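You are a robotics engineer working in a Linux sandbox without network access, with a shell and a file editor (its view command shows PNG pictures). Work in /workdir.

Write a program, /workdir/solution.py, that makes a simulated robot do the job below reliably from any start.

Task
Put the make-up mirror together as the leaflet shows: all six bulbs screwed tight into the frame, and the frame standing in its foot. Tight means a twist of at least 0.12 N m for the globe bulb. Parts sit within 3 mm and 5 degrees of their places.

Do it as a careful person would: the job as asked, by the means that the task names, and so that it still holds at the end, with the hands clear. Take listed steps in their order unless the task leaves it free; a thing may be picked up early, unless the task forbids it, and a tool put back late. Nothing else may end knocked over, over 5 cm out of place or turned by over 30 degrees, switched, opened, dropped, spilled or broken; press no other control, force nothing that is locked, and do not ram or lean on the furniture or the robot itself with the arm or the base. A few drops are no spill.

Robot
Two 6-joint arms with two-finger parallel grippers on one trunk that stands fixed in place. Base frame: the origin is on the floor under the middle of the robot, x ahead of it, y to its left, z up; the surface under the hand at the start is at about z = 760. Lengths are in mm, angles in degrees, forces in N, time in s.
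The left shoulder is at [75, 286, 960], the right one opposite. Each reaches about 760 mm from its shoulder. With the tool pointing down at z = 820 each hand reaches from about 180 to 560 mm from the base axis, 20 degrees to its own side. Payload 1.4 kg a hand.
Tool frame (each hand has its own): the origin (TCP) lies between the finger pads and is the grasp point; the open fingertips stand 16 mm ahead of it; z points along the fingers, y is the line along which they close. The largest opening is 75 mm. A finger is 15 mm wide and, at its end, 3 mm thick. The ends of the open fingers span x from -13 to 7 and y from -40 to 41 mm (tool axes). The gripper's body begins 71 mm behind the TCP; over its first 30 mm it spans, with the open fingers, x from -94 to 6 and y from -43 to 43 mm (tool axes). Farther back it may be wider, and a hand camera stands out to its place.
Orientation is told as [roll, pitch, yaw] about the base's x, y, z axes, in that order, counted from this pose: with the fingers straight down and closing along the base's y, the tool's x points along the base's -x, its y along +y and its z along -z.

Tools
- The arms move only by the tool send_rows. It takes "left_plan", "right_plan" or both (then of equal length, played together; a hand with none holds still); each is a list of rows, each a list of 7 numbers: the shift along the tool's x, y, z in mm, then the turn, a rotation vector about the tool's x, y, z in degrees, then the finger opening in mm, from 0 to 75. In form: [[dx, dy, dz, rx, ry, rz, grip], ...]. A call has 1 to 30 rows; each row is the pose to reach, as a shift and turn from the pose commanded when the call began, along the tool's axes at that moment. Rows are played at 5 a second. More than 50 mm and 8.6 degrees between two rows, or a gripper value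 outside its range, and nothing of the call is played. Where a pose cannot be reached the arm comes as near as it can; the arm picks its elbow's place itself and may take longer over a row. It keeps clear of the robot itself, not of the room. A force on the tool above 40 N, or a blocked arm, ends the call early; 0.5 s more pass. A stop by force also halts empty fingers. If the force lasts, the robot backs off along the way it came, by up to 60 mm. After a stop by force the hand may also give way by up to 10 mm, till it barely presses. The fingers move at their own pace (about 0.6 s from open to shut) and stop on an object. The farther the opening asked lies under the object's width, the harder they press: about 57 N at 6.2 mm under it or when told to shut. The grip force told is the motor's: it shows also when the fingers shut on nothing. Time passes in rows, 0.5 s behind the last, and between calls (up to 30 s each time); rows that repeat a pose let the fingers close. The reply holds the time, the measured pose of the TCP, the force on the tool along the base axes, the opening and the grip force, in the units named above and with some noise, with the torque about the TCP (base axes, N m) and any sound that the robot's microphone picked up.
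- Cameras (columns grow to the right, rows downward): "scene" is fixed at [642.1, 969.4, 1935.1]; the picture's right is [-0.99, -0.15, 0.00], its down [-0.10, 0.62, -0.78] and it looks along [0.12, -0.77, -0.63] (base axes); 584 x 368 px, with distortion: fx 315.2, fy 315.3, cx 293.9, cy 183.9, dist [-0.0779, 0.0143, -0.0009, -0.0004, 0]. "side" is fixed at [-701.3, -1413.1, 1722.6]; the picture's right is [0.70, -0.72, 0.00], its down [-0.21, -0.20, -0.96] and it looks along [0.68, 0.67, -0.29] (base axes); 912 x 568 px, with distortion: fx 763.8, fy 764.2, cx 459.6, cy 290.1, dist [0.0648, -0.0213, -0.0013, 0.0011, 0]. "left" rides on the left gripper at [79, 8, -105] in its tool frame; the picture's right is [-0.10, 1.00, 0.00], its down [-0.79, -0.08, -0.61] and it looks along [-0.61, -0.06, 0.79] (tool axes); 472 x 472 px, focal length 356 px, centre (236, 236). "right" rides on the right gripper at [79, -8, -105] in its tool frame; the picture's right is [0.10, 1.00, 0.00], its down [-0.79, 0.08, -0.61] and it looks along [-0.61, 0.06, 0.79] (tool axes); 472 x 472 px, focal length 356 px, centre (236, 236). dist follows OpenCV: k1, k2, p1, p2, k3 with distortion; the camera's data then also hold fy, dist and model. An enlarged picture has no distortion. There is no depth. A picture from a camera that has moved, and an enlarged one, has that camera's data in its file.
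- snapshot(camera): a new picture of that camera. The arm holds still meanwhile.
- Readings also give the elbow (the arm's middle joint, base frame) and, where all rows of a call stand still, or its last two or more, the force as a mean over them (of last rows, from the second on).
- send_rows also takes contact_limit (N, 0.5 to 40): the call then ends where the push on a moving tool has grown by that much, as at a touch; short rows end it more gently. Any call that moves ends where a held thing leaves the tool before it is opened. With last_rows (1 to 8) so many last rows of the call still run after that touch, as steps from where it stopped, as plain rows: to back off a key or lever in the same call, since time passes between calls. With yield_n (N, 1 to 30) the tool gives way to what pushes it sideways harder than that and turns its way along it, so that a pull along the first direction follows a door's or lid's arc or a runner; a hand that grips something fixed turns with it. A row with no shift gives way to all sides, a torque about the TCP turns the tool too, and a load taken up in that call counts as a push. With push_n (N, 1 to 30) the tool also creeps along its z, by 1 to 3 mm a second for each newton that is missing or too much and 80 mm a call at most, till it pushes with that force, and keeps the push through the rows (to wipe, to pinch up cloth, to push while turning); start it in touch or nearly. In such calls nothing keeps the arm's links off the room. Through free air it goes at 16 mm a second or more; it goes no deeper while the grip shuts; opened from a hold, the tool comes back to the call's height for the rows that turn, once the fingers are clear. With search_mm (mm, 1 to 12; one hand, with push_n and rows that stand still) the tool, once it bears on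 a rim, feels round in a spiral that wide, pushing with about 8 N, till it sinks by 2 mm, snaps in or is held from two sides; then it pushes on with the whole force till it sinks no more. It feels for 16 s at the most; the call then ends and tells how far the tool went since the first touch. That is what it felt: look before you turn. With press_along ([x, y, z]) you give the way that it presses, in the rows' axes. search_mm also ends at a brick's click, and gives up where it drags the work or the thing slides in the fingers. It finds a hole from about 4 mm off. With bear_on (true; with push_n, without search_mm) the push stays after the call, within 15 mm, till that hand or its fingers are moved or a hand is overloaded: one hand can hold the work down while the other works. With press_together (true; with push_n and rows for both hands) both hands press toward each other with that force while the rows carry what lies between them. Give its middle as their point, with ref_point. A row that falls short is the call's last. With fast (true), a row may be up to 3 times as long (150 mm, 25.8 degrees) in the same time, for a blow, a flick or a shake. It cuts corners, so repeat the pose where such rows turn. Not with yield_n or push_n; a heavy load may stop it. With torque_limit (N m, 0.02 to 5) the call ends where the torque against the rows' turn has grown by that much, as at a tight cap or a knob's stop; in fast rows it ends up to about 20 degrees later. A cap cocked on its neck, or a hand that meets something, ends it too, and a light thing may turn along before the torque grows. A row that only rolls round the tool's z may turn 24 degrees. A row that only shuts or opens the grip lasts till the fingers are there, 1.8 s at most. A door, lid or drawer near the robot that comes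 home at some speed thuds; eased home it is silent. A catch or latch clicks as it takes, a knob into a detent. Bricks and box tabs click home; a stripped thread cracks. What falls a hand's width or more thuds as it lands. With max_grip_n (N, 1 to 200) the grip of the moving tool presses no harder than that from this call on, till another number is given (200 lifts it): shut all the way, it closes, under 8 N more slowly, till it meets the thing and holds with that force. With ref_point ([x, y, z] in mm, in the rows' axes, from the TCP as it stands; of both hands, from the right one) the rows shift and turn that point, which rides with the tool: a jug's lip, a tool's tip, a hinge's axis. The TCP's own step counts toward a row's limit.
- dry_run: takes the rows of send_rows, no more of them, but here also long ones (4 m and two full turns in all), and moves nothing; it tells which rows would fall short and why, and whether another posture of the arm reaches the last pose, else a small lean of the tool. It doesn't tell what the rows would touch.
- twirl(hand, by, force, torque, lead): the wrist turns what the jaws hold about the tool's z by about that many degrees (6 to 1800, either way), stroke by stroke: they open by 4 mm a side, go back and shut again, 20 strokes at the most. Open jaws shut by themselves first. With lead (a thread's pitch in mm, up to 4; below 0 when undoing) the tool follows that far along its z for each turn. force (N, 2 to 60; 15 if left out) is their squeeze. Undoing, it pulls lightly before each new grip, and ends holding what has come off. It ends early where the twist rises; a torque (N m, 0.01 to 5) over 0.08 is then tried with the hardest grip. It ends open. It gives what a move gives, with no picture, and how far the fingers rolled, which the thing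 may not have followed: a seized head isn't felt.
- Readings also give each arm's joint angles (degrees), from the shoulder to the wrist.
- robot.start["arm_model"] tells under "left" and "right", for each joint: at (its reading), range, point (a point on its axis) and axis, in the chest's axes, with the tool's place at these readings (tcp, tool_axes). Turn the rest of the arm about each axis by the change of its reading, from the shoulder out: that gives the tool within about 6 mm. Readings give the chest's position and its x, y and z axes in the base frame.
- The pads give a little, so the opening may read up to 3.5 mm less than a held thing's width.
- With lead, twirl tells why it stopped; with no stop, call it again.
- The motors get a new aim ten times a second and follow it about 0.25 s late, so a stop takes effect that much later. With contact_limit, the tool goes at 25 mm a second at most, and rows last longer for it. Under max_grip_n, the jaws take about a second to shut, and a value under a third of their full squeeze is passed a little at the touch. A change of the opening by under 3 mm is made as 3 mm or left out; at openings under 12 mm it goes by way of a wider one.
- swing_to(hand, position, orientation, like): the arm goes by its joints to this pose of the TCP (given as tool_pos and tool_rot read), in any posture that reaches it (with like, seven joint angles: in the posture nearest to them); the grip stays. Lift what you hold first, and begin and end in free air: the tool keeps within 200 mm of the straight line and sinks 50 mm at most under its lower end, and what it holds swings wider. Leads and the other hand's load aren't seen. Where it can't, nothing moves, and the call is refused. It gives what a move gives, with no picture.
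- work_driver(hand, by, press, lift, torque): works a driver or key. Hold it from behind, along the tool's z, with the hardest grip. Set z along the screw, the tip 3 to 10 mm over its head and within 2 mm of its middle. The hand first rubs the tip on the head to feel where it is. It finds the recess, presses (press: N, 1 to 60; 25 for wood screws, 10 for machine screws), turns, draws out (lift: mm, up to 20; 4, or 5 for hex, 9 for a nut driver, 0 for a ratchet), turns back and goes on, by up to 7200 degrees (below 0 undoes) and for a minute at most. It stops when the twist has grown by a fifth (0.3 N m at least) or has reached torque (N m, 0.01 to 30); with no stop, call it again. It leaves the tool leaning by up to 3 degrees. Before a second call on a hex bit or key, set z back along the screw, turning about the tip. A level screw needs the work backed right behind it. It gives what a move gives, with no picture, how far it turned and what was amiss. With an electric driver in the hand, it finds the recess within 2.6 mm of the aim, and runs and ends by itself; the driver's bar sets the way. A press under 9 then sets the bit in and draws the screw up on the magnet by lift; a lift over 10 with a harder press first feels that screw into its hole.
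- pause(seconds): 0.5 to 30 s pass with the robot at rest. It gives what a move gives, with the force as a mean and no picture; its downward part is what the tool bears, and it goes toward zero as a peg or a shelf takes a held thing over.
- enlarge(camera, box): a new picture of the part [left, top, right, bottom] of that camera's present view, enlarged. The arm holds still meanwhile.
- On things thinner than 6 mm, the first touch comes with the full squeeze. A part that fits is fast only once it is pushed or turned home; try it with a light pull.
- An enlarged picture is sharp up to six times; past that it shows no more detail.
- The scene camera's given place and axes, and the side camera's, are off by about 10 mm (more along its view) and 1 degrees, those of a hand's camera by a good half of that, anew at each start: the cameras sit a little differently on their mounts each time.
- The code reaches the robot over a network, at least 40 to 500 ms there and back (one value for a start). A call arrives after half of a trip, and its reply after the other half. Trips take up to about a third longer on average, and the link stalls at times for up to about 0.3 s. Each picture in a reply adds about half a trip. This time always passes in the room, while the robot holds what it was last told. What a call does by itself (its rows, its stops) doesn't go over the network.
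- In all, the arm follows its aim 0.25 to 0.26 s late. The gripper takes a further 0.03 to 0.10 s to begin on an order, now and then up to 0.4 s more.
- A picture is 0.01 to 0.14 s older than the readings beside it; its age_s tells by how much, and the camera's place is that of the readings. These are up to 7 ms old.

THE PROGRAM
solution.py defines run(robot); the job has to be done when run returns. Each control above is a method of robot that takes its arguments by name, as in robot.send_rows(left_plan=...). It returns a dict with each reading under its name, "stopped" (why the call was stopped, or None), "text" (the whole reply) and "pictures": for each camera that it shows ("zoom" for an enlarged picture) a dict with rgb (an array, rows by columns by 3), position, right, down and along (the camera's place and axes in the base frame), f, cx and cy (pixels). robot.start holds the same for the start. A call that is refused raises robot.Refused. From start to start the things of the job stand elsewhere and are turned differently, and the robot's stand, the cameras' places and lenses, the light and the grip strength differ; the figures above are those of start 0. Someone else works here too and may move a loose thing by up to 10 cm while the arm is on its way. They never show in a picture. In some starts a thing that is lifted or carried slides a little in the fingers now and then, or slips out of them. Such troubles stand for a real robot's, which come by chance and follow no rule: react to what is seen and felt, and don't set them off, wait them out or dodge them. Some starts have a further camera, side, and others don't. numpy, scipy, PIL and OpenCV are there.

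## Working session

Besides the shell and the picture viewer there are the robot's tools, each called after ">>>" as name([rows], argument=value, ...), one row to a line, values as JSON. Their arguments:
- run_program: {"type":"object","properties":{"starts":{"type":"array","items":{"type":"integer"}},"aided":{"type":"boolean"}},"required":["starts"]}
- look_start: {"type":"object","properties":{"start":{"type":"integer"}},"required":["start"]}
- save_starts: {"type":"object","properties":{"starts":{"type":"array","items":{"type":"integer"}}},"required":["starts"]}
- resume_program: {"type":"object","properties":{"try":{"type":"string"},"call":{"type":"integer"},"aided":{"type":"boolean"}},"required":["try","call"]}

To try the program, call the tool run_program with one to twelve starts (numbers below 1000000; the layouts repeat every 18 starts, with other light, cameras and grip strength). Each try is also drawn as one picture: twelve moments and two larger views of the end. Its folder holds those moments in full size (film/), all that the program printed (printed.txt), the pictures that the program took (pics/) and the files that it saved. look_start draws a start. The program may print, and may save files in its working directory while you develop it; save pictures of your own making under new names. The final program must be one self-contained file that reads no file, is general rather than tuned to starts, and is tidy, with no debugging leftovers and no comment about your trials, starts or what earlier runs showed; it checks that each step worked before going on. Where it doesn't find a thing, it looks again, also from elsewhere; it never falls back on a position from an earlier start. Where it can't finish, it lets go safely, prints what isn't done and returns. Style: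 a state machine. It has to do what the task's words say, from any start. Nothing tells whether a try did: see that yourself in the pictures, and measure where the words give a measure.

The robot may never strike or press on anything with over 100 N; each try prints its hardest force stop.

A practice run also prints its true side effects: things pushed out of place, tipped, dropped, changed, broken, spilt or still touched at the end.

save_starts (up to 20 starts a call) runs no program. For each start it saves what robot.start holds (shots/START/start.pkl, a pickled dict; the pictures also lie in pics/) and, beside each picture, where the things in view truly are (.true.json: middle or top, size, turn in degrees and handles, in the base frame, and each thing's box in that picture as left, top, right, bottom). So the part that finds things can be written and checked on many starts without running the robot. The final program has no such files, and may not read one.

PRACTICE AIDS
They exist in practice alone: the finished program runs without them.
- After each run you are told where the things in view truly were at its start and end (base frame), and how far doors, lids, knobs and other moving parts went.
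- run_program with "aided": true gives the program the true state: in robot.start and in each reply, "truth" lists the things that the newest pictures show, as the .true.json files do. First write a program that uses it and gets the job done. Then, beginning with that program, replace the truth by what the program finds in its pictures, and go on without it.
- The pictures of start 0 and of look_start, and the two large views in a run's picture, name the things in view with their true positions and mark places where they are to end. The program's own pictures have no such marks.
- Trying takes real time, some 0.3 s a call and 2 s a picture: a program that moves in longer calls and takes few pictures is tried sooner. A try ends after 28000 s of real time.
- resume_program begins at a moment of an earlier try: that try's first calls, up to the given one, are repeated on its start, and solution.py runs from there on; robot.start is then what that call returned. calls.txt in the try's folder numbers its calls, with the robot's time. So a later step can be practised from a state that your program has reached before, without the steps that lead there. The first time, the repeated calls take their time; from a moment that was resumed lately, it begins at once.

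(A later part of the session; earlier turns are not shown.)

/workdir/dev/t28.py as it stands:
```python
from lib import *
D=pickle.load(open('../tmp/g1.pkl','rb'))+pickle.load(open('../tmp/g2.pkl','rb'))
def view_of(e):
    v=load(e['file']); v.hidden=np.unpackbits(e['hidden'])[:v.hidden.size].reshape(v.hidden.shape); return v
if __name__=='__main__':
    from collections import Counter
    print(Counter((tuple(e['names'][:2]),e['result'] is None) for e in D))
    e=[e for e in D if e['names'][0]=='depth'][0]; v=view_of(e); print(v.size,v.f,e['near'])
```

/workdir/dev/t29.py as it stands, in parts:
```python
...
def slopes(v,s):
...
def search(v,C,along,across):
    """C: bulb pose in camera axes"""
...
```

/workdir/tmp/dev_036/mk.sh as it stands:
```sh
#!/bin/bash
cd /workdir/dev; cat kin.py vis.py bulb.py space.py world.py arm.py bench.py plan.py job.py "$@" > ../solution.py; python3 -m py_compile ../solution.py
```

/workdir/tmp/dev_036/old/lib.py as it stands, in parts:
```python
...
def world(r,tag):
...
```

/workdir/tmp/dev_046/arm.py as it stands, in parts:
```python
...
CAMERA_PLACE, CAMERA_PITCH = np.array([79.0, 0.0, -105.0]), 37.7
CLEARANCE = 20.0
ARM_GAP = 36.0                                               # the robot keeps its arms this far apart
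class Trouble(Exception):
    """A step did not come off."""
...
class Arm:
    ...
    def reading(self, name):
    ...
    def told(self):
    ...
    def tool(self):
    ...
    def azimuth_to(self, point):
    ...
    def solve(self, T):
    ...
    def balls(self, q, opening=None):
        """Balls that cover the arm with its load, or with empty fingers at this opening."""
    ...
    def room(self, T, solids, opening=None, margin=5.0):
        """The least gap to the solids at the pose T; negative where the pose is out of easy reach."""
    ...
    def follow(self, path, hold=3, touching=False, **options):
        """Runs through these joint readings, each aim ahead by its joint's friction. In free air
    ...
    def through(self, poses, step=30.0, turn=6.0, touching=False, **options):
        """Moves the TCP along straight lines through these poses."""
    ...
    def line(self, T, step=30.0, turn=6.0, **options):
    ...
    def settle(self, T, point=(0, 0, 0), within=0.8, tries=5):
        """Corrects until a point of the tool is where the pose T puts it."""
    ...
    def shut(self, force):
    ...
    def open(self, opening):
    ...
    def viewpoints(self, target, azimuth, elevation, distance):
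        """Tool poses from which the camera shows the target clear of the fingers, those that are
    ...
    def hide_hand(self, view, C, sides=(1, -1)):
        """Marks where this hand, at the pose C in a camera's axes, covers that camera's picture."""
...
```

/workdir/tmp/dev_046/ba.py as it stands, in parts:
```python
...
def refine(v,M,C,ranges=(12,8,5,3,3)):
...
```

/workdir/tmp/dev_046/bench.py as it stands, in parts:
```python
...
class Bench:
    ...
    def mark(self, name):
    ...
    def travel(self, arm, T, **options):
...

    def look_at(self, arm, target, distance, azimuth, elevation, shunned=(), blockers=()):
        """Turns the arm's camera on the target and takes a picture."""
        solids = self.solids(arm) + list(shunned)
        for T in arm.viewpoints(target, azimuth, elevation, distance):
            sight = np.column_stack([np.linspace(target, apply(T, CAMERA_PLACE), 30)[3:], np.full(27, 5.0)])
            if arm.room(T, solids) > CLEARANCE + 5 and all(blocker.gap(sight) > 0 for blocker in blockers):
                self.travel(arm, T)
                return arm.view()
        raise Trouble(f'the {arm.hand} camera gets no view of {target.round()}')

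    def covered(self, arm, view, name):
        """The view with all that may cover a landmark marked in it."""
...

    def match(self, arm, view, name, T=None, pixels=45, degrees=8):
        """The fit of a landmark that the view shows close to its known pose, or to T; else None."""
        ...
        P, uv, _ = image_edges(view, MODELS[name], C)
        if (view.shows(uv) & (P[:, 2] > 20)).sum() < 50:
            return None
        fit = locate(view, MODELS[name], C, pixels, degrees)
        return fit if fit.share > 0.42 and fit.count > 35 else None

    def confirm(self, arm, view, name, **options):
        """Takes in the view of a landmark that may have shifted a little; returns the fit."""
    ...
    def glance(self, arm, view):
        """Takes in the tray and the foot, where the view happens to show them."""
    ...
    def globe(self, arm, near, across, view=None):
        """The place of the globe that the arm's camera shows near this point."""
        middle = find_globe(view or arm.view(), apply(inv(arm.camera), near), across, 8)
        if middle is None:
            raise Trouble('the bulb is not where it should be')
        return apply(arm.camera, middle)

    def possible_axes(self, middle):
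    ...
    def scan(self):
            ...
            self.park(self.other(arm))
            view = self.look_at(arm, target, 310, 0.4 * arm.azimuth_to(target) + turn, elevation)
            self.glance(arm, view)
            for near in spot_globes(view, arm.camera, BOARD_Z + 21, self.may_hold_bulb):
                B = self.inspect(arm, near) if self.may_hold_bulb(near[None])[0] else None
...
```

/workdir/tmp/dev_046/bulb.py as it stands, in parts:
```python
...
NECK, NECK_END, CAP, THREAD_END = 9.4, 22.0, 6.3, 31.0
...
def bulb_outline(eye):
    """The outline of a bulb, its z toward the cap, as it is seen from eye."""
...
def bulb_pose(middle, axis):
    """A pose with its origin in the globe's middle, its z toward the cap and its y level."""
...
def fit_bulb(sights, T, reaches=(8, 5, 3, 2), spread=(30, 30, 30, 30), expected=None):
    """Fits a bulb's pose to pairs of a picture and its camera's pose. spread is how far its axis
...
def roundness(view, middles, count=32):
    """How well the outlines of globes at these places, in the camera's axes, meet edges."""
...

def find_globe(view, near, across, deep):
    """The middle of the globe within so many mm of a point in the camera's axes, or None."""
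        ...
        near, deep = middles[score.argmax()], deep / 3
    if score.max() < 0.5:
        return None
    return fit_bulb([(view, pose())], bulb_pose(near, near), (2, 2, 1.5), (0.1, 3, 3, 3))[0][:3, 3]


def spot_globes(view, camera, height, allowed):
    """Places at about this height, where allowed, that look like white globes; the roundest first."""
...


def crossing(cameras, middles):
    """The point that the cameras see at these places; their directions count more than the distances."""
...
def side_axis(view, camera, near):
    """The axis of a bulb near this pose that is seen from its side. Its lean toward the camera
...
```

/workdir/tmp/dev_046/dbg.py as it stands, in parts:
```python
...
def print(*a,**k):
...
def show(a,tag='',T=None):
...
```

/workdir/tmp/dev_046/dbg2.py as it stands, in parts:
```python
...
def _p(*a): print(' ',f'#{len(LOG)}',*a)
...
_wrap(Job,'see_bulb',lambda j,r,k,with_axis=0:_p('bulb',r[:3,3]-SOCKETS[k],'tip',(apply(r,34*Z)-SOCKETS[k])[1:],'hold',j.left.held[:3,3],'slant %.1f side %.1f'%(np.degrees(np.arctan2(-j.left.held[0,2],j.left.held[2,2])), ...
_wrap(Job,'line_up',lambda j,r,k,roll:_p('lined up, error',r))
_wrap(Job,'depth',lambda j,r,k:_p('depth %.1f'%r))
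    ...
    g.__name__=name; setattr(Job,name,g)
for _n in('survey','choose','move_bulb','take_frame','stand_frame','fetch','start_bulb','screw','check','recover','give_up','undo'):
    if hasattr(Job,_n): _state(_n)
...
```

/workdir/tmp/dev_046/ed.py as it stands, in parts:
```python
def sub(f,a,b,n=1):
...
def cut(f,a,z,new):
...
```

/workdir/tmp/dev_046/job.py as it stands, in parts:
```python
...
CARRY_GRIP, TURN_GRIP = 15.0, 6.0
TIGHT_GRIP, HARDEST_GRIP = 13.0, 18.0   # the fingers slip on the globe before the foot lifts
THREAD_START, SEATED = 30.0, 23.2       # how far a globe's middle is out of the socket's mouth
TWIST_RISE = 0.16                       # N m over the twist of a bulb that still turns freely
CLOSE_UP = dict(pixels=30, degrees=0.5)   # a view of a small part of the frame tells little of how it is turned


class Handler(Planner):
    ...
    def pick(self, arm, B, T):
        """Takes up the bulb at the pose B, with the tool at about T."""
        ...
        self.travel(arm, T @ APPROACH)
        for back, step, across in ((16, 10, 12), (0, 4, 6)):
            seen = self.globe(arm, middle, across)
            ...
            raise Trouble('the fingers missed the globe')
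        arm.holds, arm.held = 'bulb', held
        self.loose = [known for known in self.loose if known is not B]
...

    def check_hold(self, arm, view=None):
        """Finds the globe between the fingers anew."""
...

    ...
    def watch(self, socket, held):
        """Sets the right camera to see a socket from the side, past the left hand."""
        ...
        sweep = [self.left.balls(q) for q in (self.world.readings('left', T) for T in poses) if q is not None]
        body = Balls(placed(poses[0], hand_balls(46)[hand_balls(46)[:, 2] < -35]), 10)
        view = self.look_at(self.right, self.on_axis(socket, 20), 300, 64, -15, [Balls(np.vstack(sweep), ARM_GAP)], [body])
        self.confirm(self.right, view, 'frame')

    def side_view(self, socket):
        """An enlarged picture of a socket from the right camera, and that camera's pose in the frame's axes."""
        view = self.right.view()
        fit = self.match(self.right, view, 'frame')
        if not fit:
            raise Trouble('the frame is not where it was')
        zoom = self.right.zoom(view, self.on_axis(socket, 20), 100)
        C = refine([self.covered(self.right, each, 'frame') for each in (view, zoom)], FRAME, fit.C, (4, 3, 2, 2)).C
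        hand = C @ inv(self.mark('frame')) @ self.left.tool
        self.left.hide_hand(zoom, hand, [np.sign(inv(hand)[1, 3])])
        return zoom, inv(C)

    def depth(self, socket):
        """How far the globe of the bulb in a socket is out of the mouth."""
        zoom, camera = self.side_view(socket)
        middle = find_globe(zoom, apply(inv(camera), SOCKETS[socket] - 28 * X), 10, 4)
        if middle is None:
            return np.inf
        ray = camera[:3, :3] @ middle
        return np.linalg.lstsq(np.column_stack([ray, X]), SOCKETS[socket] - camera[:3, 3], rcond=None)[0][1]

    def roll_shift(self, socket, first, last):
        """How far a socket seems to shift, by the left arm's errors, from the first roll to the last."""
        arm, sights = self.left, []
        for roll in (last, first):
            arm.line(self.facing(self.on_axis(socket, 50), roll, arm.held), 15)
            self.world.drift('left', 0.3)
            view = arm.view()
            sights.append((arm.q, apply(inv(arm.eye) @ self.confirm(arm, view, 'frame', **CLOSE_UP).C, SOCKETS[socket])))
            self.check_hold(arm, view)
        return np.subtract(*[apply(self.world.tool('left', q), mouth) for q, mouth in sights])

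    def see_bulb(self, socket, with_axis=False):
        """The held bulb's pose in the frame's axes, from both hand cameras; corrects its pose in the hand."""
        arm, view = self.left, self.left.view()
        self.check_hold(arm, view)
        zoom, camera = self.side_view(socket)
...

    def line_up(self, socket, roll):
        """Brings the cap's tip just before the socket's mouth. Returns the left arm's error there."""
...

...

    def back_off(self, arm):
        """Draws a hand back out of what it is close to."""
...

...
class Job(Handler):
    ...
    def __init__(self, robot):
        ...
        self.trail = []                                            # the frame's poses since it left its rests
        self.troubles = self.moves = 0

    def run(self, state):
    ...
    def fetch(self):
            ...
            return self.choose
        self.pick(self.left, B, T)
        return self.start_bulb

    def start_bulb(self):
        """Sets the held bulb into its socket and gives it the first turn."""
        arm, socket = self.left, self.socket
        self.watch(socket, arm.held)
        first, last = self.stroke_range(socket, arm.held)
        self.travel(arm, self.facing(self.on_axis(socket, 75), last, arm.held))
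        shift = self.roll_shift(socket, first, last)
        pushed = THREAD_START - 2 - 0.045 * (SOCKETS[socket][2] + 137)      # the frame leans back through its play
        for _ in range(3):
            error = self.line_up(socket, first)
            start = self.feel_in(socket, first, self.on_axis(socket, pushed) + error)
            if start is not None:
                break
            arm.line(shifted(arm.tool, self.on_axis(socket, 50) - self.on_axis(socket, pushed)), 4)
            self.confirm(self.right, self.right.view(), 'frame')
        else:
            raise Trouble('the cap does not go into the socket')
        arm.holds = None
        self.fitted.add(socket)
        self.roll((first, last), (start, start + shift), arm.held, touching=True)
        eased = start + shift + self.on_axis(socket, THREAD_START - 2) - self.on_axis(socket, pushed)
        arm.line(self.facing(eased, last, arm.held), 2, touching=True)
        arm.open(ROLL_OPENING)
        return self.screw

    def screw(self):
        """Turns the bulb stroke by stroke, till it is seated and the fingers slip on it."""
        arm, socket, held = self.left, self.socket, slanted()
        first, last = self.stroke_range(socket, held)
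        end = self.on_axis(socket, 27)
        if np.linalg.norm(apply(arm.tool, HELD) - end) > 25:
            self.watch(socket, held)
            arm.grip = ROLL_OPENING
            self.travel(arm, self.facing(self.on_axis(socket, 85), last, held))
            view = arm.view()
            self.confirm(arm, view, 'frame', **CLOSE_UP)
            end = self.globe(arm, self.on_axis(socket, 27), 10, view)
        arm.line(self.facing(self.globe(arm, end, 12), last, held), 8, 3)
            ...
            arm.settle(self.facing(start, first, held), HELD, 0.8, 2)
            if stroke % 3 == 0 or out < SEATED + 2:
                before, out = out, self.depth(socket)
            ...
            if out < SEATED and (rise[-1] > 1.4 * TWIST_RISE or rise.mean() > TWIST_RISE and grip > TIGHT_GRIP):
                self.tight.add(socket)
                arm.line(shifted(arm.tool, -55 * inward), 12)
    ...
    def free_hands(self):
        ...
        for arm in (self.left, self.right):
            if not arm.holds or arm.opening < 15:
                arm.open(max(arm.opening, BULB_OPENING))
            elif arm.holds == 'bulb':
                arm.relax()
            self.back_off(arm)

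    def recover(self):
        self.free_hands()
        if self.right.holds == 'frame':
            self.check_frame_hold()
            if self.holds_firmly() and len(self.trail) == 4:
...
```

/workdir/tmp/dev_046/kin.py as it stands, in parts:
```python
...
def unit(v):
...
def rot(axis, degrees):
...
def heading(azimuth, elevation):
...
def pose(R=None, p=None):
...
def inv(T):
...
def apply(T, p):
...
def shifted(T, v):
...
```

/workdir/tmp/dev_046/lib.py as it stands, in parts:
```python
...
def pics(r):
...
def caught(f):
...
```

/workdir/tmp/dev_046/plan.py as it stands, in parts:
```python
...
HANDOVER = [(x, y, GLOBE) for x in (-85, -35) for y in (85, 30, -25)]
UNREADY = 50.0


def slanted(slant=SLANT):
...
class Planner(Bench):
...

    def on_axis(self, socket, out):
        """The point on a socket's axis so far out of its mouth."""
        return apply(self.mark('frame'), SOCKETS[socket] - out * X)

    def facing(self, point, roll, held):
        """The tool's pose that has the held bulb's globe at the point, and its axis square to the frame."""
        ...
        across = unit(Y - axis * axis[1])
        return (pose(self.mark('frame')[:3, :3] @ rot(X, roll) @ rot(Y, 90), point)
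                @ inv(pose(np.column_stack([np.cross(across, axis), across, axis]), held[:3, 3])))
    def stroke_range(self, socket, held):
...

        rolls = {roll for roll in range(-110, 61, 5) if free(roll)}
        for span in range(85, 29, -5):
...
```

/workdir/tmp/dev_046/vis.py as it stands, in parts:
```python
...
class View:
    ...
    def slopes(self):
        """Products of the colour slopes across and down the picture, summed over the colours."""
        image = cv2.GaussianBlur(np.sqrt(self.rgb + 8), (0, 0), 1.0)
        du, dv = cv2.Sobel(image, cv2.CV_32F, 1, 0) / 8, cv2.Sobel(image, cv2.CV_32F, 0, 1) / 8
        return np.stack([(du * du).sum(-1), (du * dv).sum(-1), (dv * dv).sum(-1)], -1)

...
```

View /workdir/tmp/a.png

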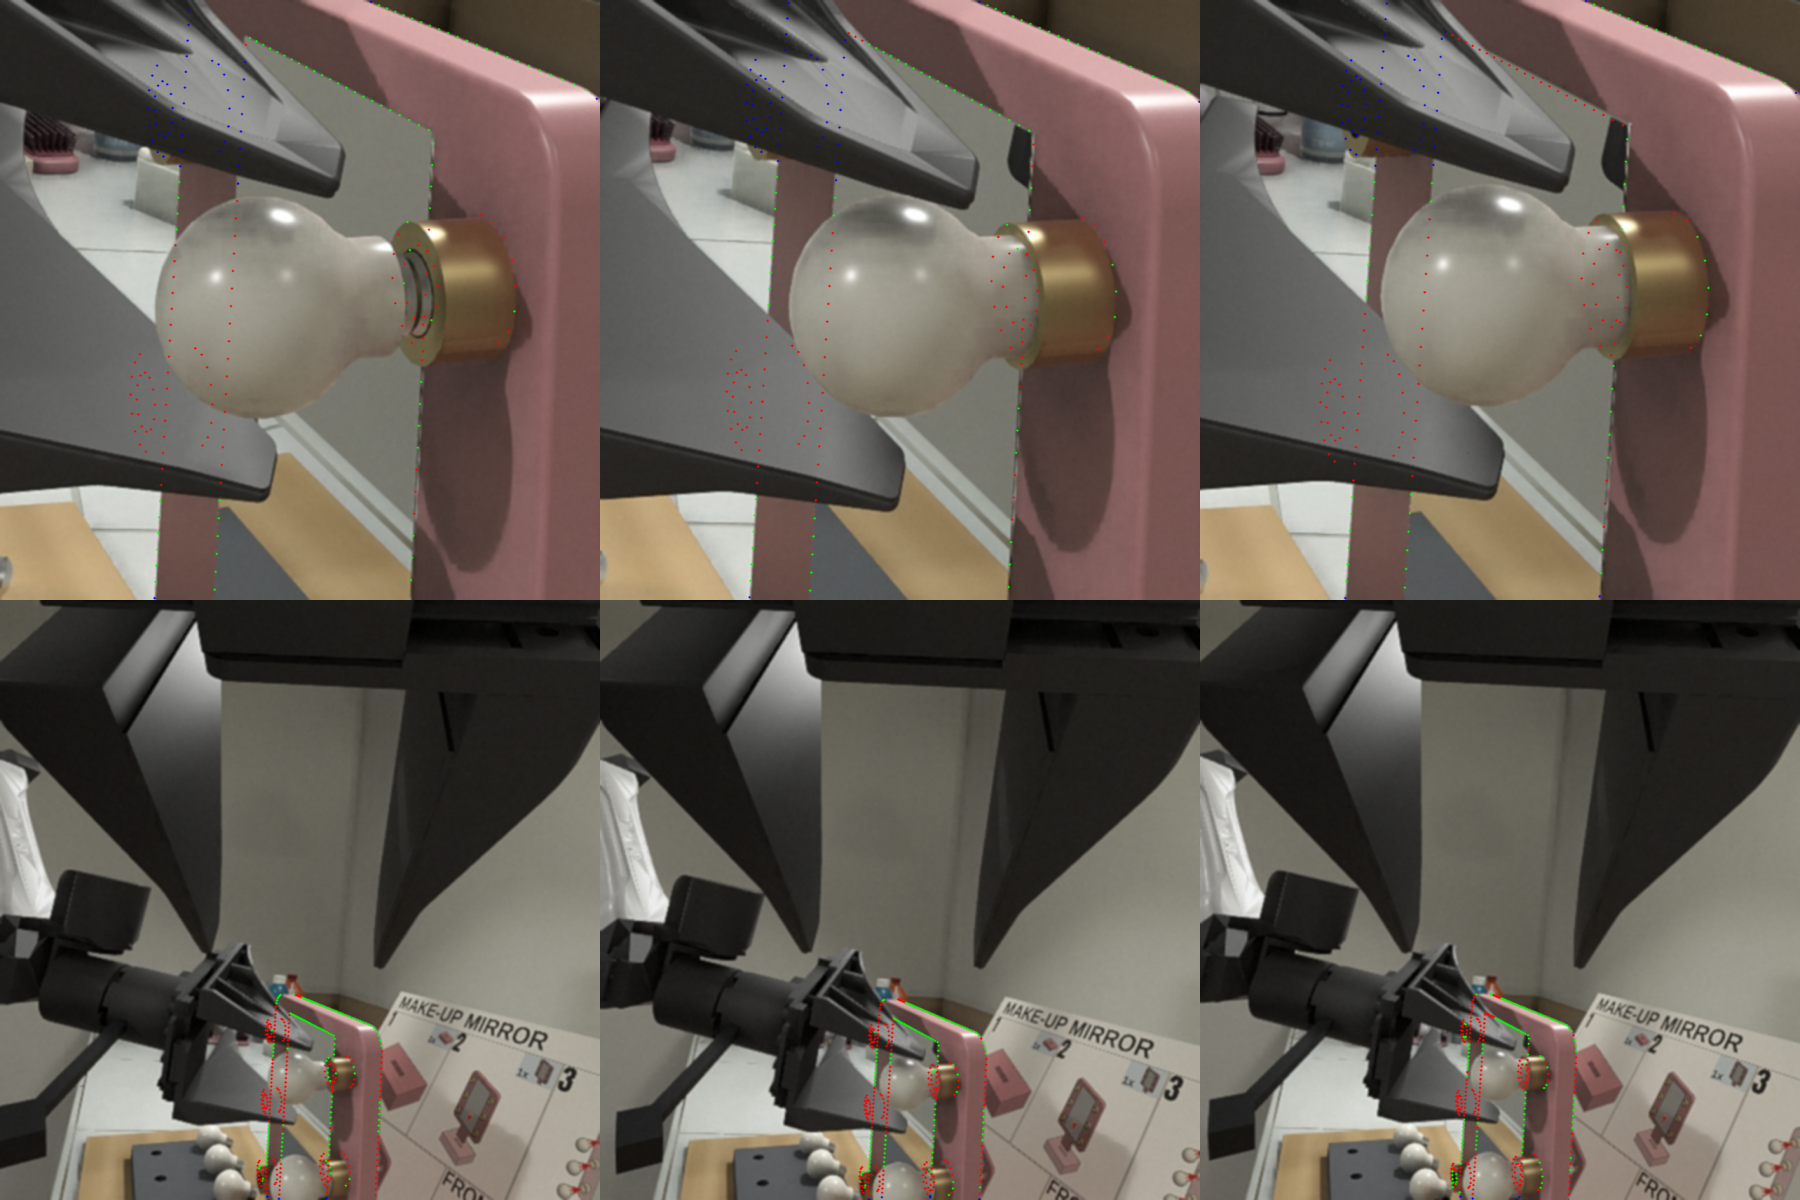

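```bash
cd /workdir/dev; cat > t30.py <<'E'
from t28 import *
E=[e for e in D if e['names'][0]=='depth' and e['run']=='46_25' and e['socket']==5]
ims=[]
ring=FRAME.only((abs(FRAME.front[:,1]+68)<12)&(abs(FRAME.front[:,2]-70)<12)&(FRAME.front[:,0]<-20))
for k in(7,13):
    e=E[k]; v=view_of(e); C=inv(e['camera']); im=cv2.resize(v.rgb.astype(np.uint8)[:,:,::-1],None,fx=3,fy=3,interpolation=cv2.INTER_CUBIC)
    for p in v.project(apply(C,ring.front)): cv2.circle(im,tuple((3*p+1).astype(int)),3,(255,0,0),-1)
    drawb(v,e['camera'],bulb_pose(SOCKETS[5]-22.3*X,X),3,im); ims.append(up(im)[250:1100,300:1400]); print(e['camera'][:3,3]-SOCKETS[5])
tile(ims,2,850)
E
python3 t30.py
```

```text
[-162.14 -298.46  107.47]
[-152.31 -297.28   99.65]
```

View /workdir/tmp/a.png

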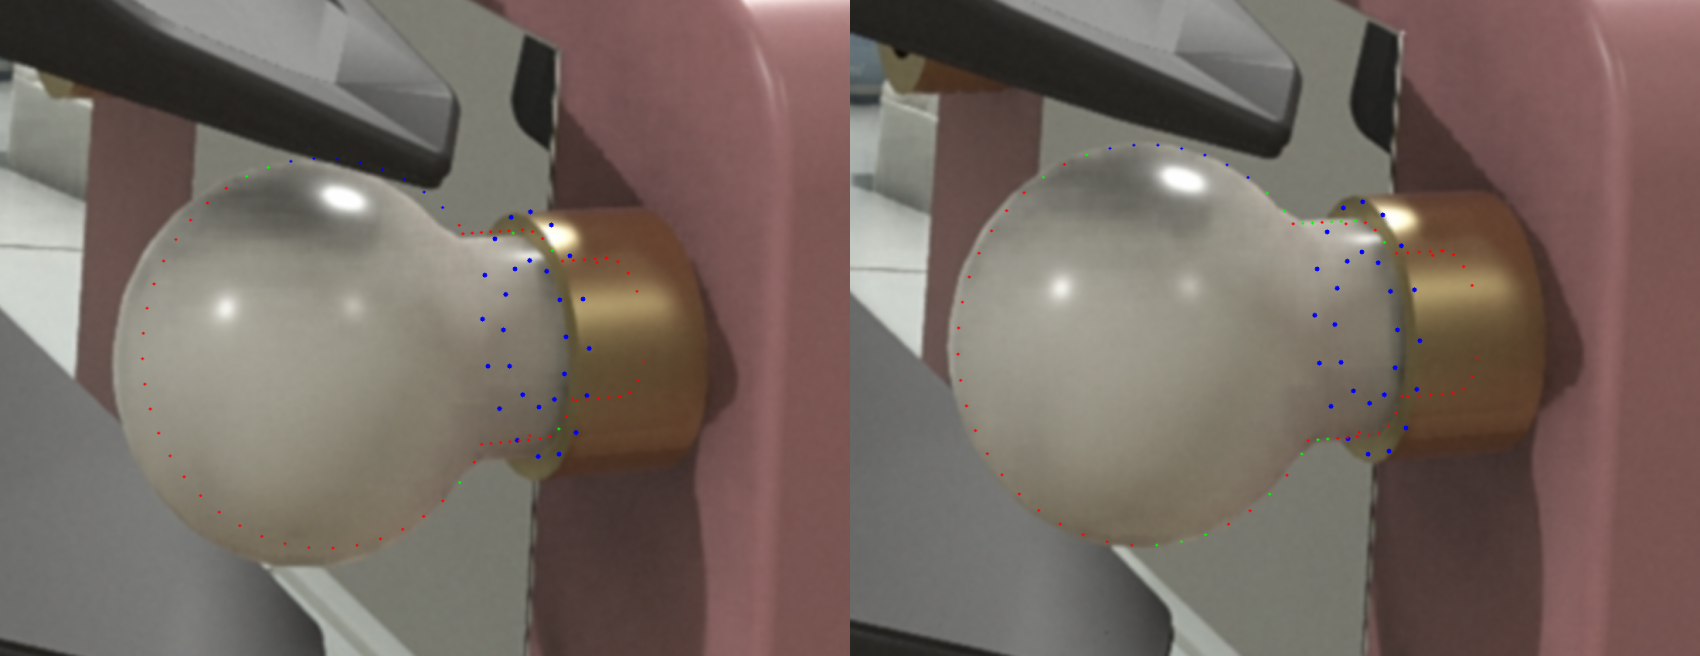

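```bash
cd /workdir/dev; cat > t31.py <<'E'
from t29 import *
j=job('46_25',1644,1643); a,b=j.left.balls(j.left.q),j.right.balls(j.right.q)
d=cdist(a[:,:3],b[:,:3])-a[:,3:]-b[:,3]; i,k=np.unravel_index(d.argmin(),d.shape); print('gap',d.min(),apply(inv(j.left.tool),a[i,:3]),a[i,3],apply(inv(j.right.tool),b[k,:3]),b[k,3],j.left.q,j.right.q)
print(j.L[1642]['text'][-400:]); print(j.left.tool[:3,3],j.left.told[:3,3],j.right.tool[:3,3],j.right.told[:3,3])
E=[e for e in D if e['names'][0]=='see_bulb']; R=[]; PC={}
for e in E:
    if e['run'] not in PC: PC[e['run']]=(pics(e['run']),cams(e['run']))
    v,_=sight(e['run'],e['i'],*PC[e['run']]); slopes(v,2); H=e['hand']; s=np.sign(inv(H)[1,3])
    finger=(FINGER+[0,e['opening']/2,0])*[1,s,1]; v.hide(apply(H,finger[:6])); v.hide(apply(H,finger[[0,3,4,5,6,7]]))
    C=e['left_hand']@e['held']
    sh,sc=search(v,C,np.arange(-8,8.1,0.4),np.arange(-6,6.1,0.4)); C2=shifted(C,sh[sc.argmax()])
    T=fit_bulb([(v,pose())],C2,(3,2,2),(2,1,1,1))[0]
    far=np.linalg.norm(sh-sh[sc.argmax()],axis=1)>2
    off=np.linalg.norm(np.cross(unit(T[:3,3]),e['result'])) if e['result'] is not None else -1
    R.append([sc.max(),sc.max()-sc[far].max(),off,np.linalg.norm(sh[sc.argmax()]),np.linalg.norm(H[:3,3]-e['left_hand'][:3,3]),np.linalg.norm(e['frame_hand'][:3,3]-e['left_hand'][:3,3])])
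    if off>0.7 or off<0 or sc.max()<0.3: print(e['run'],e['i'],np.array(R[-1]))
print(np.percentile(R,[0,5,50,95,100],axis=0))
E
python3 t31.py
```

```text
gap 53.2075698143326 [-80. -42. -86.] 19.0 [ 5. 26. 17.] 2.0 [ 49.27  19.5  117.98   1.07 150.99   3.63] [ 25.59   1.69  95.33  46.18  56.77 -41.3 ]
tool_rot: [-5.6, -47.7, 80.7]
right_ft_force: [-0.6, -0.1, -1.0]
right_moment: [-0.09, 0.06, -0.02]
right_opening: 46.4
right_grasp_force: 0.1
right_joint angles: [25.6, 1.7, 0.0, 95.2, 46.3, 56.7, -41.4]
right_elbow: [85.0, -288.0, 1224.0]
left joints allow a turn about the tool's z of: [0.0, -120.0]
chest position: [0.1, 0.2, 960.2]
chest axes: [[1.0, 0.0, 0.0], [0.0, 1.0, 0.0], [0.0, 0.0, 1.0]]
[423.45  90.74 925.88] [423.   99.2 922. ] [ 384.95  -80.71 1048.59] [ 382.   -71.7 1050.3]
46_20 593 [ 0.54  0.16 -1.    1.6   3.13 10.93]
46_25 1600 [0.41 0.15 1.62 8.01 1.2  0.22]
46_36 796 [ 0.64  0.19 -1.    3.6   2.8   2.78]
46_36 1402 [ 0.28  0.02  6.42  8.09 14.86 24.93]
[[ 0.28  0.02 -1.    0.    0.44  0.22]
 [ 0.51  0.15  0.02  0.4   0.82  0.33]
 [ 0.65  0.26  0.11  1.44  2.16  2.41]
 [ 0.73  0.34  0.26  3.94  4.63 12.5 ]
 [ 0.78  0.37  6.42  8.09 14.86 24.93]]
```

```bash
cd /workdir/dev; cat ed.py; cat > /tmp/e1.py <<'E'
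from ed import *
sub('vis.py','''        image = cv2.GaussianBlur(np.sqrt(self.rgb + 8), (0, 0), 1.0)
        du, dv = cv2.Sobel(image, cv2.CV_32F, 1, 0) / 8, cv2.Sobel(image, cv2.CV_32F, 0, 1) / 8
''','''        width = np.clip(self.f / 700, 1, 2)
        image = cv2.GaussianBlur(np.sqrt(self.rgb + 8), (0, 0), width) * np.float32(width / 8)
        du, dv = cv2.Sobel(image, cv2.CV_32F, 1, 0), cv2.Sobel(image, cv2.CV_32F, 0, 1)
''')
sub('bulb.py','def find_globe(view, near, across, deep):','def find_globe(view, near, across, deep, least=0.5):')
sub('bulb.py','    if score.max() < 0.5:\n','    if score.max() < least:\n')
sub('bulb.py','''def spot_globes(''','''def find_bulb(view, C, along, across):
    """The globe's middle, in the camera's axes, of a bulb that is seen from its side within so many
    mm along and across the axis of the pose C; or None."""
    P, _, n = image_edges(view, bulb_outline(inv(C)[:3, 3]), C)
    steps = np.array(list(product(np.arange(-along, along, 0.4), np.arange(-across, across, 0.4))))
    shifts = steps @ [C[:3, 2], unit(np.cross(C[:3, 2], C[:3, 3]))]
    uv = view.project(P + shifts[:, None])
    shown = view.shows(uv)
    score = (view.edginess(uv, n) * shown).sum(1) / np.maximum(shown.sum(1), 0.6 * len(P))
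    if score.max() < 0.3:
        return None
    return fit_bulb([(view, pose())], shifted(C, shifts[score.argmax()]), (3, 2, 2), (2, 1, 1, 1))[0][:3, 3]


def spot_globes(''')
# bench
sub('bench.py','''    def look_at(self, arm, target, distance, azimuth, elevation, shunned=(), blockers=()):
        """Turns the arm's camera on the target and takes a picture."""
        solids = self.solids(arm) + list(shunned)
        for T in arm.viewpoints(target, azimuth, elevation, distance):
            sight = np.column_stack([np.linspace(target, apply(T, CAMERA_PLACE), 30)[3:], np.full(27, 5.0)])
            if arm.room(T, solids) > CLEARANCE + 5 and all(blocker.gap(sight) > 0 for blocker in blockers):
                self.travel(arm, T)
                return arm.view()
        raise Trouble(f'the {arm.hand} camera gets no view of {target.round()}')
''','''    def viewpoint(self, arm, target, distance, azimuth, elevation, shunned=(), blockers=()):
        """A free tool pose from which the camera sees the target along about this line of sight, or None."""
        solids = self.solids(arm) + list(shunned)
        for T in arm.viewpoints(target, azimuth, elevation, distance):
            sight = np.column_stack([np.linspace(target, apply(T, CAMERA_PLACE), 30)[3:], np.full(27, 5.0)])
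            if arm.room(T, solids) > CLEARANCE + 5 and all(blocker.gap(sight) > 0 for blocker in blockers):
                return T
        return None

    def look_at(self, arm, target, *sight, **options):
        """Turns the arm's camera on the target and takes a picture."""
        T = self.viewpoint(arm, target, *sight, **options)
        if T is None:
            raise Trouble(f'the {arm.hand} camera gets no view of {target.round()}')
        self.travel(arm, T)
        return arm.view()
''')
sub('bench.py','''            view = self.look_at(arm, target, 310, 0.4 * arm.azimuth_to(target) + turn, elevation)
            self.glance(arm, view)
''','''            T = self.viewpoint(arm, target, 310, 0.4 * arm.azimuth_to(target) + turn, elevation)
            if T is None:
                continue
            self.travel(arm, T)
            view = arm.view()
            self.glance(arm, view)
''')
sub('bench.py','''    def match(self, arm, view, name, T=None, pixels=45, degrees=8):''','''    def match(self, arm, view, name, T=None, pixels=45, degrees=8, fewest=35):''')
sub('bench.py','''.sum() < 50:''','''.sum() < 1.4 * fewest:''')
sub('bench.py','''fit.count > 35 else''','''fit.count > fewest else''')
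sub('bench.py','''        middle = find_globe(view or arm.view(), apply(inv(arm.camera), near), across, 8)
        if middle is None:
            raise Trouble('the bulb is not where it should be')
        return apply(arm.camera, middle)
''','''        view, expected = view or arm.view(), apply(inv(arm.camera), near)
        for B in self.loose:
            if np.linalg.norm(B[:3, 3] - near) > 25 and apply(inv(arm.camera), B[:3, 3])[2] < expected[2]:
                view = view.behind(placed(inv(arm.camera) @ B, BULB_BALLS))
        for search in ((across, 8, 0.5), (3, 3, 0.25)):      # a faint outline counts only close to its place
            middle = find_globe(view, expected, *search)
            if middle is not None:
                return apply(arm.camera, middle)
        raise Trouble('the bulb is not where it should be')
''')
# plan
sub('plan.py','''    def on_axis(self, socket, out):
        """The point on a socket's axis so far out of its mouth."""
        return apply(self.mark('frame'), SOCKETS[socket] - out * X)

    def facing(self, point, roll, held):''','''    def leaning(self, lean):
        """The frame's pose when it is tipped back in its slot by so many degrees."""
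        return self.mark('frame') @ pose(rot(Y, lean), IN_THE_SLOT) @ pose(p=-IN_THE_SLOT)

    def on_axis(self, socket, out, lean=0):
        """The point on a socket's axis so far out of its mouth."""
        return apply(self.leaning(lean), SOCKETS[socket] - out * X)

    def facing(self, point, roll, held, lean=0):''')
sub('plan.py',"pose(self.mark('frame')[:3, :3] @ rot(X, roll)","pose(self.leaning(lean)[:3, :3] @ rot(X, roll)")
sub('plan.py','UNREADY = 50.0\n','UNREADY = 50.0\nIN_THE_SLOT = np.array([0, 0, -137.0])   # the point of the frame about which it rocks\n')
sub('plan.py','range(-110, 61, 5)','range(-85, 61, 5)')
E
python3 - <<'E'
exec(open('/tmp/e1.py').read())
E
cat > t32.py <<'E'
from t28 import *
E=[e for e in D if e['names'][0]=='globe']
R=[]
for e in E[::4]+[e for e in E if e['result'] is None]:
    v=view_of(e); m=e['result'] if e['result'] is not None else e['near']
    ax=bulb_pose(m,m)[:3,:3]; s=np.linspace(-3,3,11); g=m+np.stack(np.meshgrid(s,s,(-3,0,3)),-1).reshape(-1,3)@ax.T
    R.append([roundness(v,g).max(),np.linalg.norm(((m-e['near'])@ax)[:2]),roundness(v,g+ax[:,0]*14).max(),roundness(v,g+ax[:,1]*25).max()])
print(R[-1]); print(np.percentile(R[:-1],[0,5,25,50,75,95,100],axis=0))
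E
python3 t32.py; python3 t25.py 46_24 46_25 46_36 46_37 2>&1 | tail -20
```

```text
def sub(f,a,b,n=1):
    s=open(f).read(); assert s.count(a)>=1,(f,a); open(f,'w').write(s.replace(a,b) if n==0 else s.replace(a,b,n))
def cut(f,a,z,new):
    s=open(f).read(); i=s.index(a); j=s.index(z,i) if z else len(s); open(f,'w').write(s[:i]+new+s[j:])
[np.float64(0.3750220239267247), np.float64(0.0), np.float64(0.16056875867042647), np.float64(0.1919748790427801)]
[[ 0.66  0.01  0.1   0.06]
 [ 0.78  0.1   0.13  0.09]
 [ 0.84  0.46  0.18  0.15]
 [ 0.87  0.94  0.23  0.18]
 [ 0.89  2.03  0.28  0.24]
 [ 0.93  5.4   0.38  0.39]
 [ 0.96 10.75  0.44  0.52]]
replay differs at 169 send_rows swing_to
-> Done 
['caught', 'move_bulb', 'put_down', 'travel', 'follow', 'play', 'call', 'f']
replay differs at 327 snapshot swing_to
-> Done 
['caught', 'fetch', 'pick', 'globe', 'view', 'call', 'f']
Traceback (most recent call last):
  File "/workdir/dev/t25.py", line 21, in <module>
    if 'not where it should be' in l and n<2: probe(r,at); n+=1
                                              ~~~~~^^^^^^
  File "/workdir/dev/t25.py", line 7, in probe
    arm=l['arm']; i=j.link.robot.i; v,_=sight(r,i); near=apply(inv(arm.camera),l['near']); across=l['across']
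                                        ~~~~~^^^^^
  File "/workdir/dev/lib.py", line 34, in sight
    P=P or pics(r); C=C or cams(r); c=C[max(k for k in C if k<=i)]; v=load(P[i][0])
                                                                           ~^^^
KeyError: 327
```

```bash
cd /workdir/dev; cat > t33.py <<'E'
from lib import *
import lib
_fg=find_globe
def fg(view,near,across,deep,least=0.5):
    r=_fg(view,near,across,deep,least)
    if least<0.5 or r is None:
        ax=bulb_pose(near,near)[:3,:3]; s=np.linspace(-3,3,13); g=near+np.stack(np.meshgrid(s,s,(-3,0,3)),-1).reshape(-1,3)@ax.T
        print(j.link.robot.i,least,'%.2f'%roundness(view,g).max(),None if r is None else (r-near)@ax)
    return r
lib.find_globe=fg
for r,at,stop in(('46_24',154,168),('46_24',319,325),('46_24',371,377),('46_36',397,406),('46_37',897,906)):
    j=replay(r,at,stop); print(r); caught(j.state)
E
python3 t33.py | grep -v -e '^\[' -e '^->'; grep -n 'fetch call' ../runs/046_start3[67]/dbg.txt | head -20
```

```text
46_24
168 0.5 0.37 None
168 0.25 0.37 [ 4.08 -2.67 -2.91]
46_24
325 0.5 0.44 None
325 0.25 0.44 [ 2.11 -0.24  1.36]
46_24
377 0.5 0.44 None
377 0.25 0.44 [ 1.67 -1.19  1.47]
46_36
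406 0.5 0.44 None
406 0.25 0.44 [ 1.69  0.55 -1.78]
46_37
../runs/046_start36/dbg.txt:44:fetch call 223 t 478.7 cpu 99
../runs/046_start36/dbg.txt:66:fetch call 397 t 756.8 cpu 112
../runs/046_start36/dbg.txt:74:fetch call 448 t 864.7 cpu 131
../runs/046_start36/dbg.txt:95:fetch call 613 t 1137.2 cpu 144
../runs/046_start36/dbg.txt:117:fetch call 770 t 1397.8 cpu 158
../runs/046_start36/dbg.txt:130:fetch call 845 t 1555.2 cpu 182
../runs/046_start36/dbg.txt:167:fetch call 1000 t 1791.8 cpu 218
../runs/046_start36/dbg.txt:188:fetch call 1171 t 2063.1 cpu 228
../runs/046_start36/dbg.txt:214:fetch call 1359 t 2366.3 cpu 241
../runs/046_start37/dbg.txt:50:fetch call 279 t 663.5 cpu 122
../runs/046_start37/dbg.txt:72:fetch call 446 t 959.3 cpu 135
../runs/046_start37/dbg.txt:91:fetch call 584 t 1216.3 cpu 149
../runs/046_start37/dbg.txt:111:fetch call 732 t 1491.0 cpu 162
../runs/046_start37/dbg.txt:132:fetch call 897 t 1787.7 cpu 177
../runs/046_start37/dbg.txt:139:fetch call 934 t 1866.8 cpu 191
../runs/046_start37/dbg.txt:151:fetch call 994 t 1986.8 cpu 206
../runs/046_start37/dbg.txt:173:fetch call 1173 t 2299.9 cpu 217
```

```bash
cd /workdir/dev; cat > /tmp/e2.py <<'E'
from ed import *
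sub('bench.py','(3, 3, 0.25)','(3, 3, 0.33)')
f='job.py'
sub(f,'''CLOSE_UP = dict(pixels=30, degrees=0.5)   # a view of a small part of the frame tells little of how it is turned
''','''PUSHED, LEAN = 27.5, 2.6                # the globe's aim at the thread's start, and how far that tips the frame back
CLOSE_UP = dict(degrees=0.5, fewest=20)   # a view of a small part of the frame tells little of how it is turned
''')
cut(f,'        for back, step, across in ((16, 10, 12), (0, 4, 6)):','        arm.holds, arm.held = \'bulb\', held','''        arm.barred.append(arm.solve(T))         # a grasp that fails is not tried again
        for back, step, across in ((16, 10, 16), (0, 4, 6)):
            seen = self.globe(arm, middle, across)
            ray = unit(seen - arm.camera[:3, 3])
            middle = seen - 0.4 * ray * (ray @ (seen - middle))
            T = shifted(T, middle - apply(T, held[:3, 3]))
            arm.line(T @ pose(p=-back * Z), step)
        arm.settle(T, within=1.2, tries=2)
        self.grip_globe(arm, CARRY_GRIP)
        arm.barred.pop()
''')
sub(f,'''    def check_hold(self, arm, view=None):''','''    def grip_globe(self, arm, force):
        arm.shut(force)
        if not 28 < arm.opening < 37:
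            raise Trouble('the fingers missed the globe')

    def check_hold(self, arm, view=None):''')
cut(f,'        body = Balls(placed(poses[0]','    def line_up(','''        body = Balls(placed(poses[0], hand_balls(46)[hand_balls(46)[:, 2] < -35]), 10)
        below = 0.4 * (SOCKETS[socket][2] + 70)       # aiming lower keeps most of the frame in the picture
        self.right.grip = 75.0
        view = self.look_at(self.right, self.on_axis(socket, 20) - below * Z, 320, 64, -15 - below / 6,
                            [Balls(np.vstack(sweep), ARM_GAP + 20)], [body])
        self.confirm(self.right, view, 'frame')

    def side_view(self, socket, out):
        """An enlarged picture from the right camera of a socket and a globe that is about so far
        out of it, and that camera's pose in the frame's axes."""
        arm, view = self.right, self.right.view()
        fit = self.match(arm, view, 'frame')
        if not fit:
            raise Trouble('the frame is not where it was')
        zoom = arm.zoom(view, self.on_axis(socket, out / 2 + 3), 105)
        views = [self.covered(arm, each, 'frame') for each in (view, zoom)]
        C = refine(views, FRAME, fit.C, (4, 3, 2, 2), (2, 4), inv(arm.camera) @ self.mark('frame')).C
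        hand = inv(arm.camera) @ self.left.tool
        self.left.hide_hand(zoom, hand, [np.sign(inv(hand)[1, 3])])
        return zoom, inv(C)

    def depth(self, socket):
        """How far the globe of the bulb in a socket is out of the mouth; nan where it does not show."""
        zoom, camera = self.side_view(socket, 30)
        middle = find_bulb(zoom, inv(camera) @ bulb_pose(SOCKETS[socket] - 31 * X, X), 12, 3)
        if middle is None:
            return np.nan
        ray = camera[:3, :3] @ middle
        return np.linalg.lstsq(np.column_stack([ray, X]), SOCKETS[socket] - camera[:3, 3], rcond=None)[0][1]

    def roll_shift(self, socket, first, last):
        """How far a socket seems to shift, by the left arm's errors, from the first roll to the last."""
        arm, sights = self.left, []
        for roll in (last, first):
            arm.line(self.facing(self.on_axis(socket, 50), roll, arm.held), 15)
            self.world.drift('left', 0.3)
            view = arm.view()
            fit = self.confirm(arm, view, 'frame', pixels=30, **CLOSE_UP)
            sights.append((arm.q, apply(inv(arm.eye) @ fit.C, SOCKETS[socket])))
            self.check_hold(arm, view)
        return np.subtract(*[apply(self.world.tool('left', q), mouth) for q, mouth in sights])

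    def see_bulb(self, socket, with_axis=False):
        """The held bulb's pose in the frame's axes, from both hand cameras; corrects its pose in the hand."""
        arm, view = self.left, self.left.view()
        self.check_hold(arm, view)
        zoom, camera = self.side_view(socket, np.linalg.norm((arm.tool @ arm.held)[:3, 3] - self.on_axis(socket, 0)))
        F = self.right.camera @ inv(camera)
        middle = find_bulb(zoom, inv(self.right.camera) @ arm.tool @ arm.held, 9, 8)
        if middle is None:
            raise Trouble('the bulb is not to be seen before its socket')
        fit, eye = self.match(arm, view, 'frame', F, 18, **CLOSE_UP), inv(F) @ arm.camera
        if fit and np.linalg.norm(apply(inv(fit.C) - eye, apply(arm.eye, HELD))) < 8:
            eye = inv(fit.C)
        to_tool = (inv(arm.tool) @ F)[:3, :3]
        seen = crossing([eye, camera], [apply(arm.eye, arm.held[:3, 3]), middle])
        axis = to_tool.T @ arm.held[:3, 2]
        if with_axis:
            axis = side_axis(zoom, camera, bulb_pose(apply(camera, middle), axis))
        elif seen[0] > MOUTH_X - THREAD_END - 0.4:      # the mouth holds the cap
            axis = unit(axis + 1.5 * unit(SOCKETS[socket] - seen))
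        arm.held = bulb_pose(apply(inv(eye @ arm.eye), seen), to_tool @ axis)
        if abs(arm.held[1, 2]) > 0.25 or not 14 < np.degrees(np.arctan2(-arm.held[0, 2], arm.held[2, 2])) < 45:
            raise Trouble('the bulb sits askew in the fingers')
        return bulb_pose(seen, axis)

''')
cut(f,'    def line_up(','    def back_off(','''    def line_up(self, socket, roll, with_axis):
        """Brings the cap's tip just before the socket's mouth. Returns the left arm's error there."""
        arm, error = self.left, np.zeros(3)
        arm.line(self.facing(self.on_axis(socket, 48), roll, arm.held), 4, 3)
        for k in range(4):
            B = self.see_bulb(socket, with_axis and k == 0)
            error = apply(arm.tool, arm.held[:3, 3]) - apply(self.mark('frame'), B[:3, 3])
            if k and np.linalg.norm((apply(B, CAP_END * Z) - SOCKETS[socket])[1:]) < 1.5:
                break
            T = self.facing(self.on_axis(socket, CAP_END + 5) + error, roll, arm.held)
            arm.line(T, 4, 3)
            arm.settle(T, apply(arm.held, CAP_END * Z), 1.0, 3)
        return error

    def feel_in(self, socket, roll, error):
        """Presses the cap into the mouth and circles it there. Returns the left arm's error, corrected,
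        when the cap is in up to its thread, or None."""
        arm, middle = self.left, self.left.held[:3, 3]
        for radius in (0, 2, 3, 3):
            point, held = self.on_axis(socket, PUSHED, LEAN) + error, pose(arm.held[:3, :3], middle)
            circle = [point + radius * heading(90, a) for a in range(0, 361, 45)] if radius else []
            arm.through([self.facing(p, roll, held, LEAN) for p in [point, *circle, point]], 2, touching=True)
            tip = apply(self.see_bulb(socket), CAP_END * Z) - SOCKETS[socket]
            error = error - self.mark('frame')[:3, 1:3] @ tip[1:]
            if tip[0] > CAP_END - THREAD_START:
                arm.held = pose(arm.held[:3, :3], middle)
                return error
        return None

    def roll(self, rolls, points, held, lean=0, **options):
        """Rolls the left hand about the axis of a bulb whose globe goes from the first point to the second."""
        n = int(abs(rolls[1] - rolls[0]) / 6.2) + 2
        poses = [self.facing(point, roll, held, lean) for point, roll in zip(np.linspace(*points, n), np.linspace(*rolls, n))]
        self.left.follow([self.left.solve(T) for T in poses[1:]], **options)

''')
sub(f,'THREAD_START, SEATED = 30.0, 23.2 ','THREAD_START, SEATED = 30.3, 23.2 ')
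sub(f,'''        self.troubles = self.moves = 0
''','''        self.seat = None                                           # the tool's pose at which the held bulb may have caught
        self.troubles = self.moves = self.misses = 0
''')
cut(f,'        self.pick(self.left, B, T)','    def screw(self)','''        self.pick(self.left, B, T)
        self.misses = 0
        self.watch(self.socket, self.left.held)
        _, last = self.stroke_range(self.socket, self.left.held)
        self.travel(self.left, self.facing(self.on_axis(self.socket, 75), last, self.left.held))
        return self.start_bulb

    def start_bulb(self):
        """Sets the held bulb into its socket and gives it the first turn."""
        arm, socket = self.left, self.socket
        first, last = self.stroke_range(socket, arm.held)
        shift = self.roll_shift(socket, first, last)
        error = self.line_up(socket, first, with_axis=not self.misses)
        self.seat = self.facing(self.on_axis(socket, PUSHED + 1) + error, first, arm.held)
        error = self.feel_in(socket, first, error)
        if error is not None:
            start = self.on_axis(socket, PUSHED, LEAN) + error
            self.roll((first, last), (start, start + shift), arm.held, LEAN, touching=True)
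            self.seat = self.facing(self.on_axis(socket, PUSHED + 1) + error + shift, last, arm.held)
        return self.try_bulb

    def try_bulb(self):
        """Tries the bulb with a light pull. Lets it go where its thread has caught, else draws it out."""
        arm, socket, outward = self.left, self.socket, -self.mark('frame')[:3, 0]
        seat, self.seat, arm.holds = self.seat, None, None
        self.fitted.add(socket)
        arm.line(shifted(seat, 7 * outward), 2, touching=True)
        if self.depth(socket) > THREAD_START + 0.7:
            arm.holds = 'bulb'
            self.fitted.remove(socket)
            arm.line(shifted(seat, 22 * outward), 4)
            self.confirm(self.right, self.right.view(), 'frame')
            self.misses += 1
            if self.misses > 2:
                raise Trouble('the thread does not catch')
            return self.start_bulb
        arm.line(seat, 2, touching=True)
        arm.open(ROLL_OPENING)
        self.confirm(self.right, self.right.view(), 'frame')
        return self.screw

''')
sub(f,"self.confirm(arm, view, 'frame', **CLOSE_UP)\n            end","self.confirm(arm, view, 'frame', pixels=30, **CLOSE_UP)\n            end")
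cut(f,'            if stroke % 3 == 0 or out','                self.tight.add(socket)','''            if stroke % 3 == 0 or not out > SEATED + 2:
                before, out = out, self.depth(socket)
                if out < SEATED or out > before - 0.2:
                    grip = min(grip + 2.5, HARDEST_GRIP)
            self.grip_globe(arm, grip)
            self.roll((first, last), (start, start + shift + 1.5 * inward), held, touching=True)
            twists.append(-inward @ arm.reading('moment'))
            arm.open(ROLL_OPENING)
            rise = twists[-4:] - np.median(twists[:7])
            seated = out < SEATED or out < SEATED + 2.5 and rise.min() > TWIST_RISE
            if seated and (rise[-1] > 1.4 * TWIST_RISE or rise[-2:].mean() > TWIST_RISE and grip > TIGHT_GRIP):
''')
sub(f,'''    def recover(self):
''','''    def recover(self):
        if self.seat is not None and self.left.opening > 15:
            return self.try_bulb
''')
sub(f,'''            if not arm.holds or arm.opening < 15:
''','''            if not arm.holds or arm.opening < 15 or self.seat is not None:
''')
sub(f,'''            self.back_off(arm)

    def recover''','''            self.back_off(arm)
        self.seat = None

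    def recover''')
sub('dbg2.py',"lambda j,r,k,roll:_p('lined up","lambda j,r,k,roll,with_axis=0:_p('lined up")
sub('dbg2.py',"'screw','check'","'try_bulb','screw','check'")
E
python3 - <<'E'
exec(open('/tmp/e2.py').read())
E
./res.sh 46_25 420; ./mk.sh dbg.py st.py dbg2.py; grep -n "pixels" job.py bench.py
```

```text
job.py:111:            fit = self.confirm(arm, view, 'frame', pixels=30, **CLOSE_UP)
job.py:485:            self.confirm(arm, view, 'frame', pixels=30, **CLOSE_UP)
bench.py:107:    def match(self, arm, view, name, T=None, pixels=45, degrees=8, fewest=35):
bench.py:114:        fit = locate(view, MODELS[name], C, pixels, degrees)
bench.py:128:            fit = self.match(arm, view, name, pixels=15)
bench.py:138:            fit = locate(view, MODELS[name], C, pixels=12)
```

>>> resume_program(try="046_start25", call=420)

```text
start 25: the program ran to its end; ended at 2361 s after 846 calls; force stops 0; side effects: none; picture: runs/047_start25/film.png
truly, at the start (base frame, mm): pink mirror frame middle [415.0, -208.0, 818.0], turned 180.0 degrees; globe bulb middle [323.0, 241.0, 783.0], turned -63.0 degrees; globe bulb middle [310.0, 90.0, 783.0], turned -162.0 degrees; globe bulb middle [311.0, 336.0, 786.0], turned 112.0 degrees; globe bulb middle [495.0, 402.0, 786.0], turned -141.0 degrees; globe bulb middle [385.0, 403.0, 786.0], turned 118.0 degrees; globe bulb middle [384.0, 2.0, 786.0], turned -60.0 degrees; mirror kit board middle [415.0, 30.0, 782.0], turned -90.0 degrees; pink mirror foot middle [475.0, 30.0, 785.0], turned -90.0 degrees; mirror kit leaflet middle [643.0, 30.0, 893.0], turned -90.0 degrees
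truly, at the end (base frame, mm): pink mirror frame middle [464.0, 29.0, 904.0], turned -89.0 degrees; globe bulb middle [439.0, -39.0, 856.0], turned -90.0 degrees; globe bulb middle [434.0, 97.0, 926.0], turned -85.0 degrees; globe bulb middle [437.0, 97.0, 856.0], turned -89.0 degrees; globe bulb middle [436.0, -39.0, 926.0], turned -89.0 degrees; globe bulb middle [434.0, -39.0, 996.0], turned -90.0 degrees; globe bulb middle [432.0, 97.0, 996.0], turned 79.0 degrees; mirror kit board middle [415.0, 30.0, 782.0], turned -90.0 degrees
The mirror stands in its foot, with all six bulbs tight.
```

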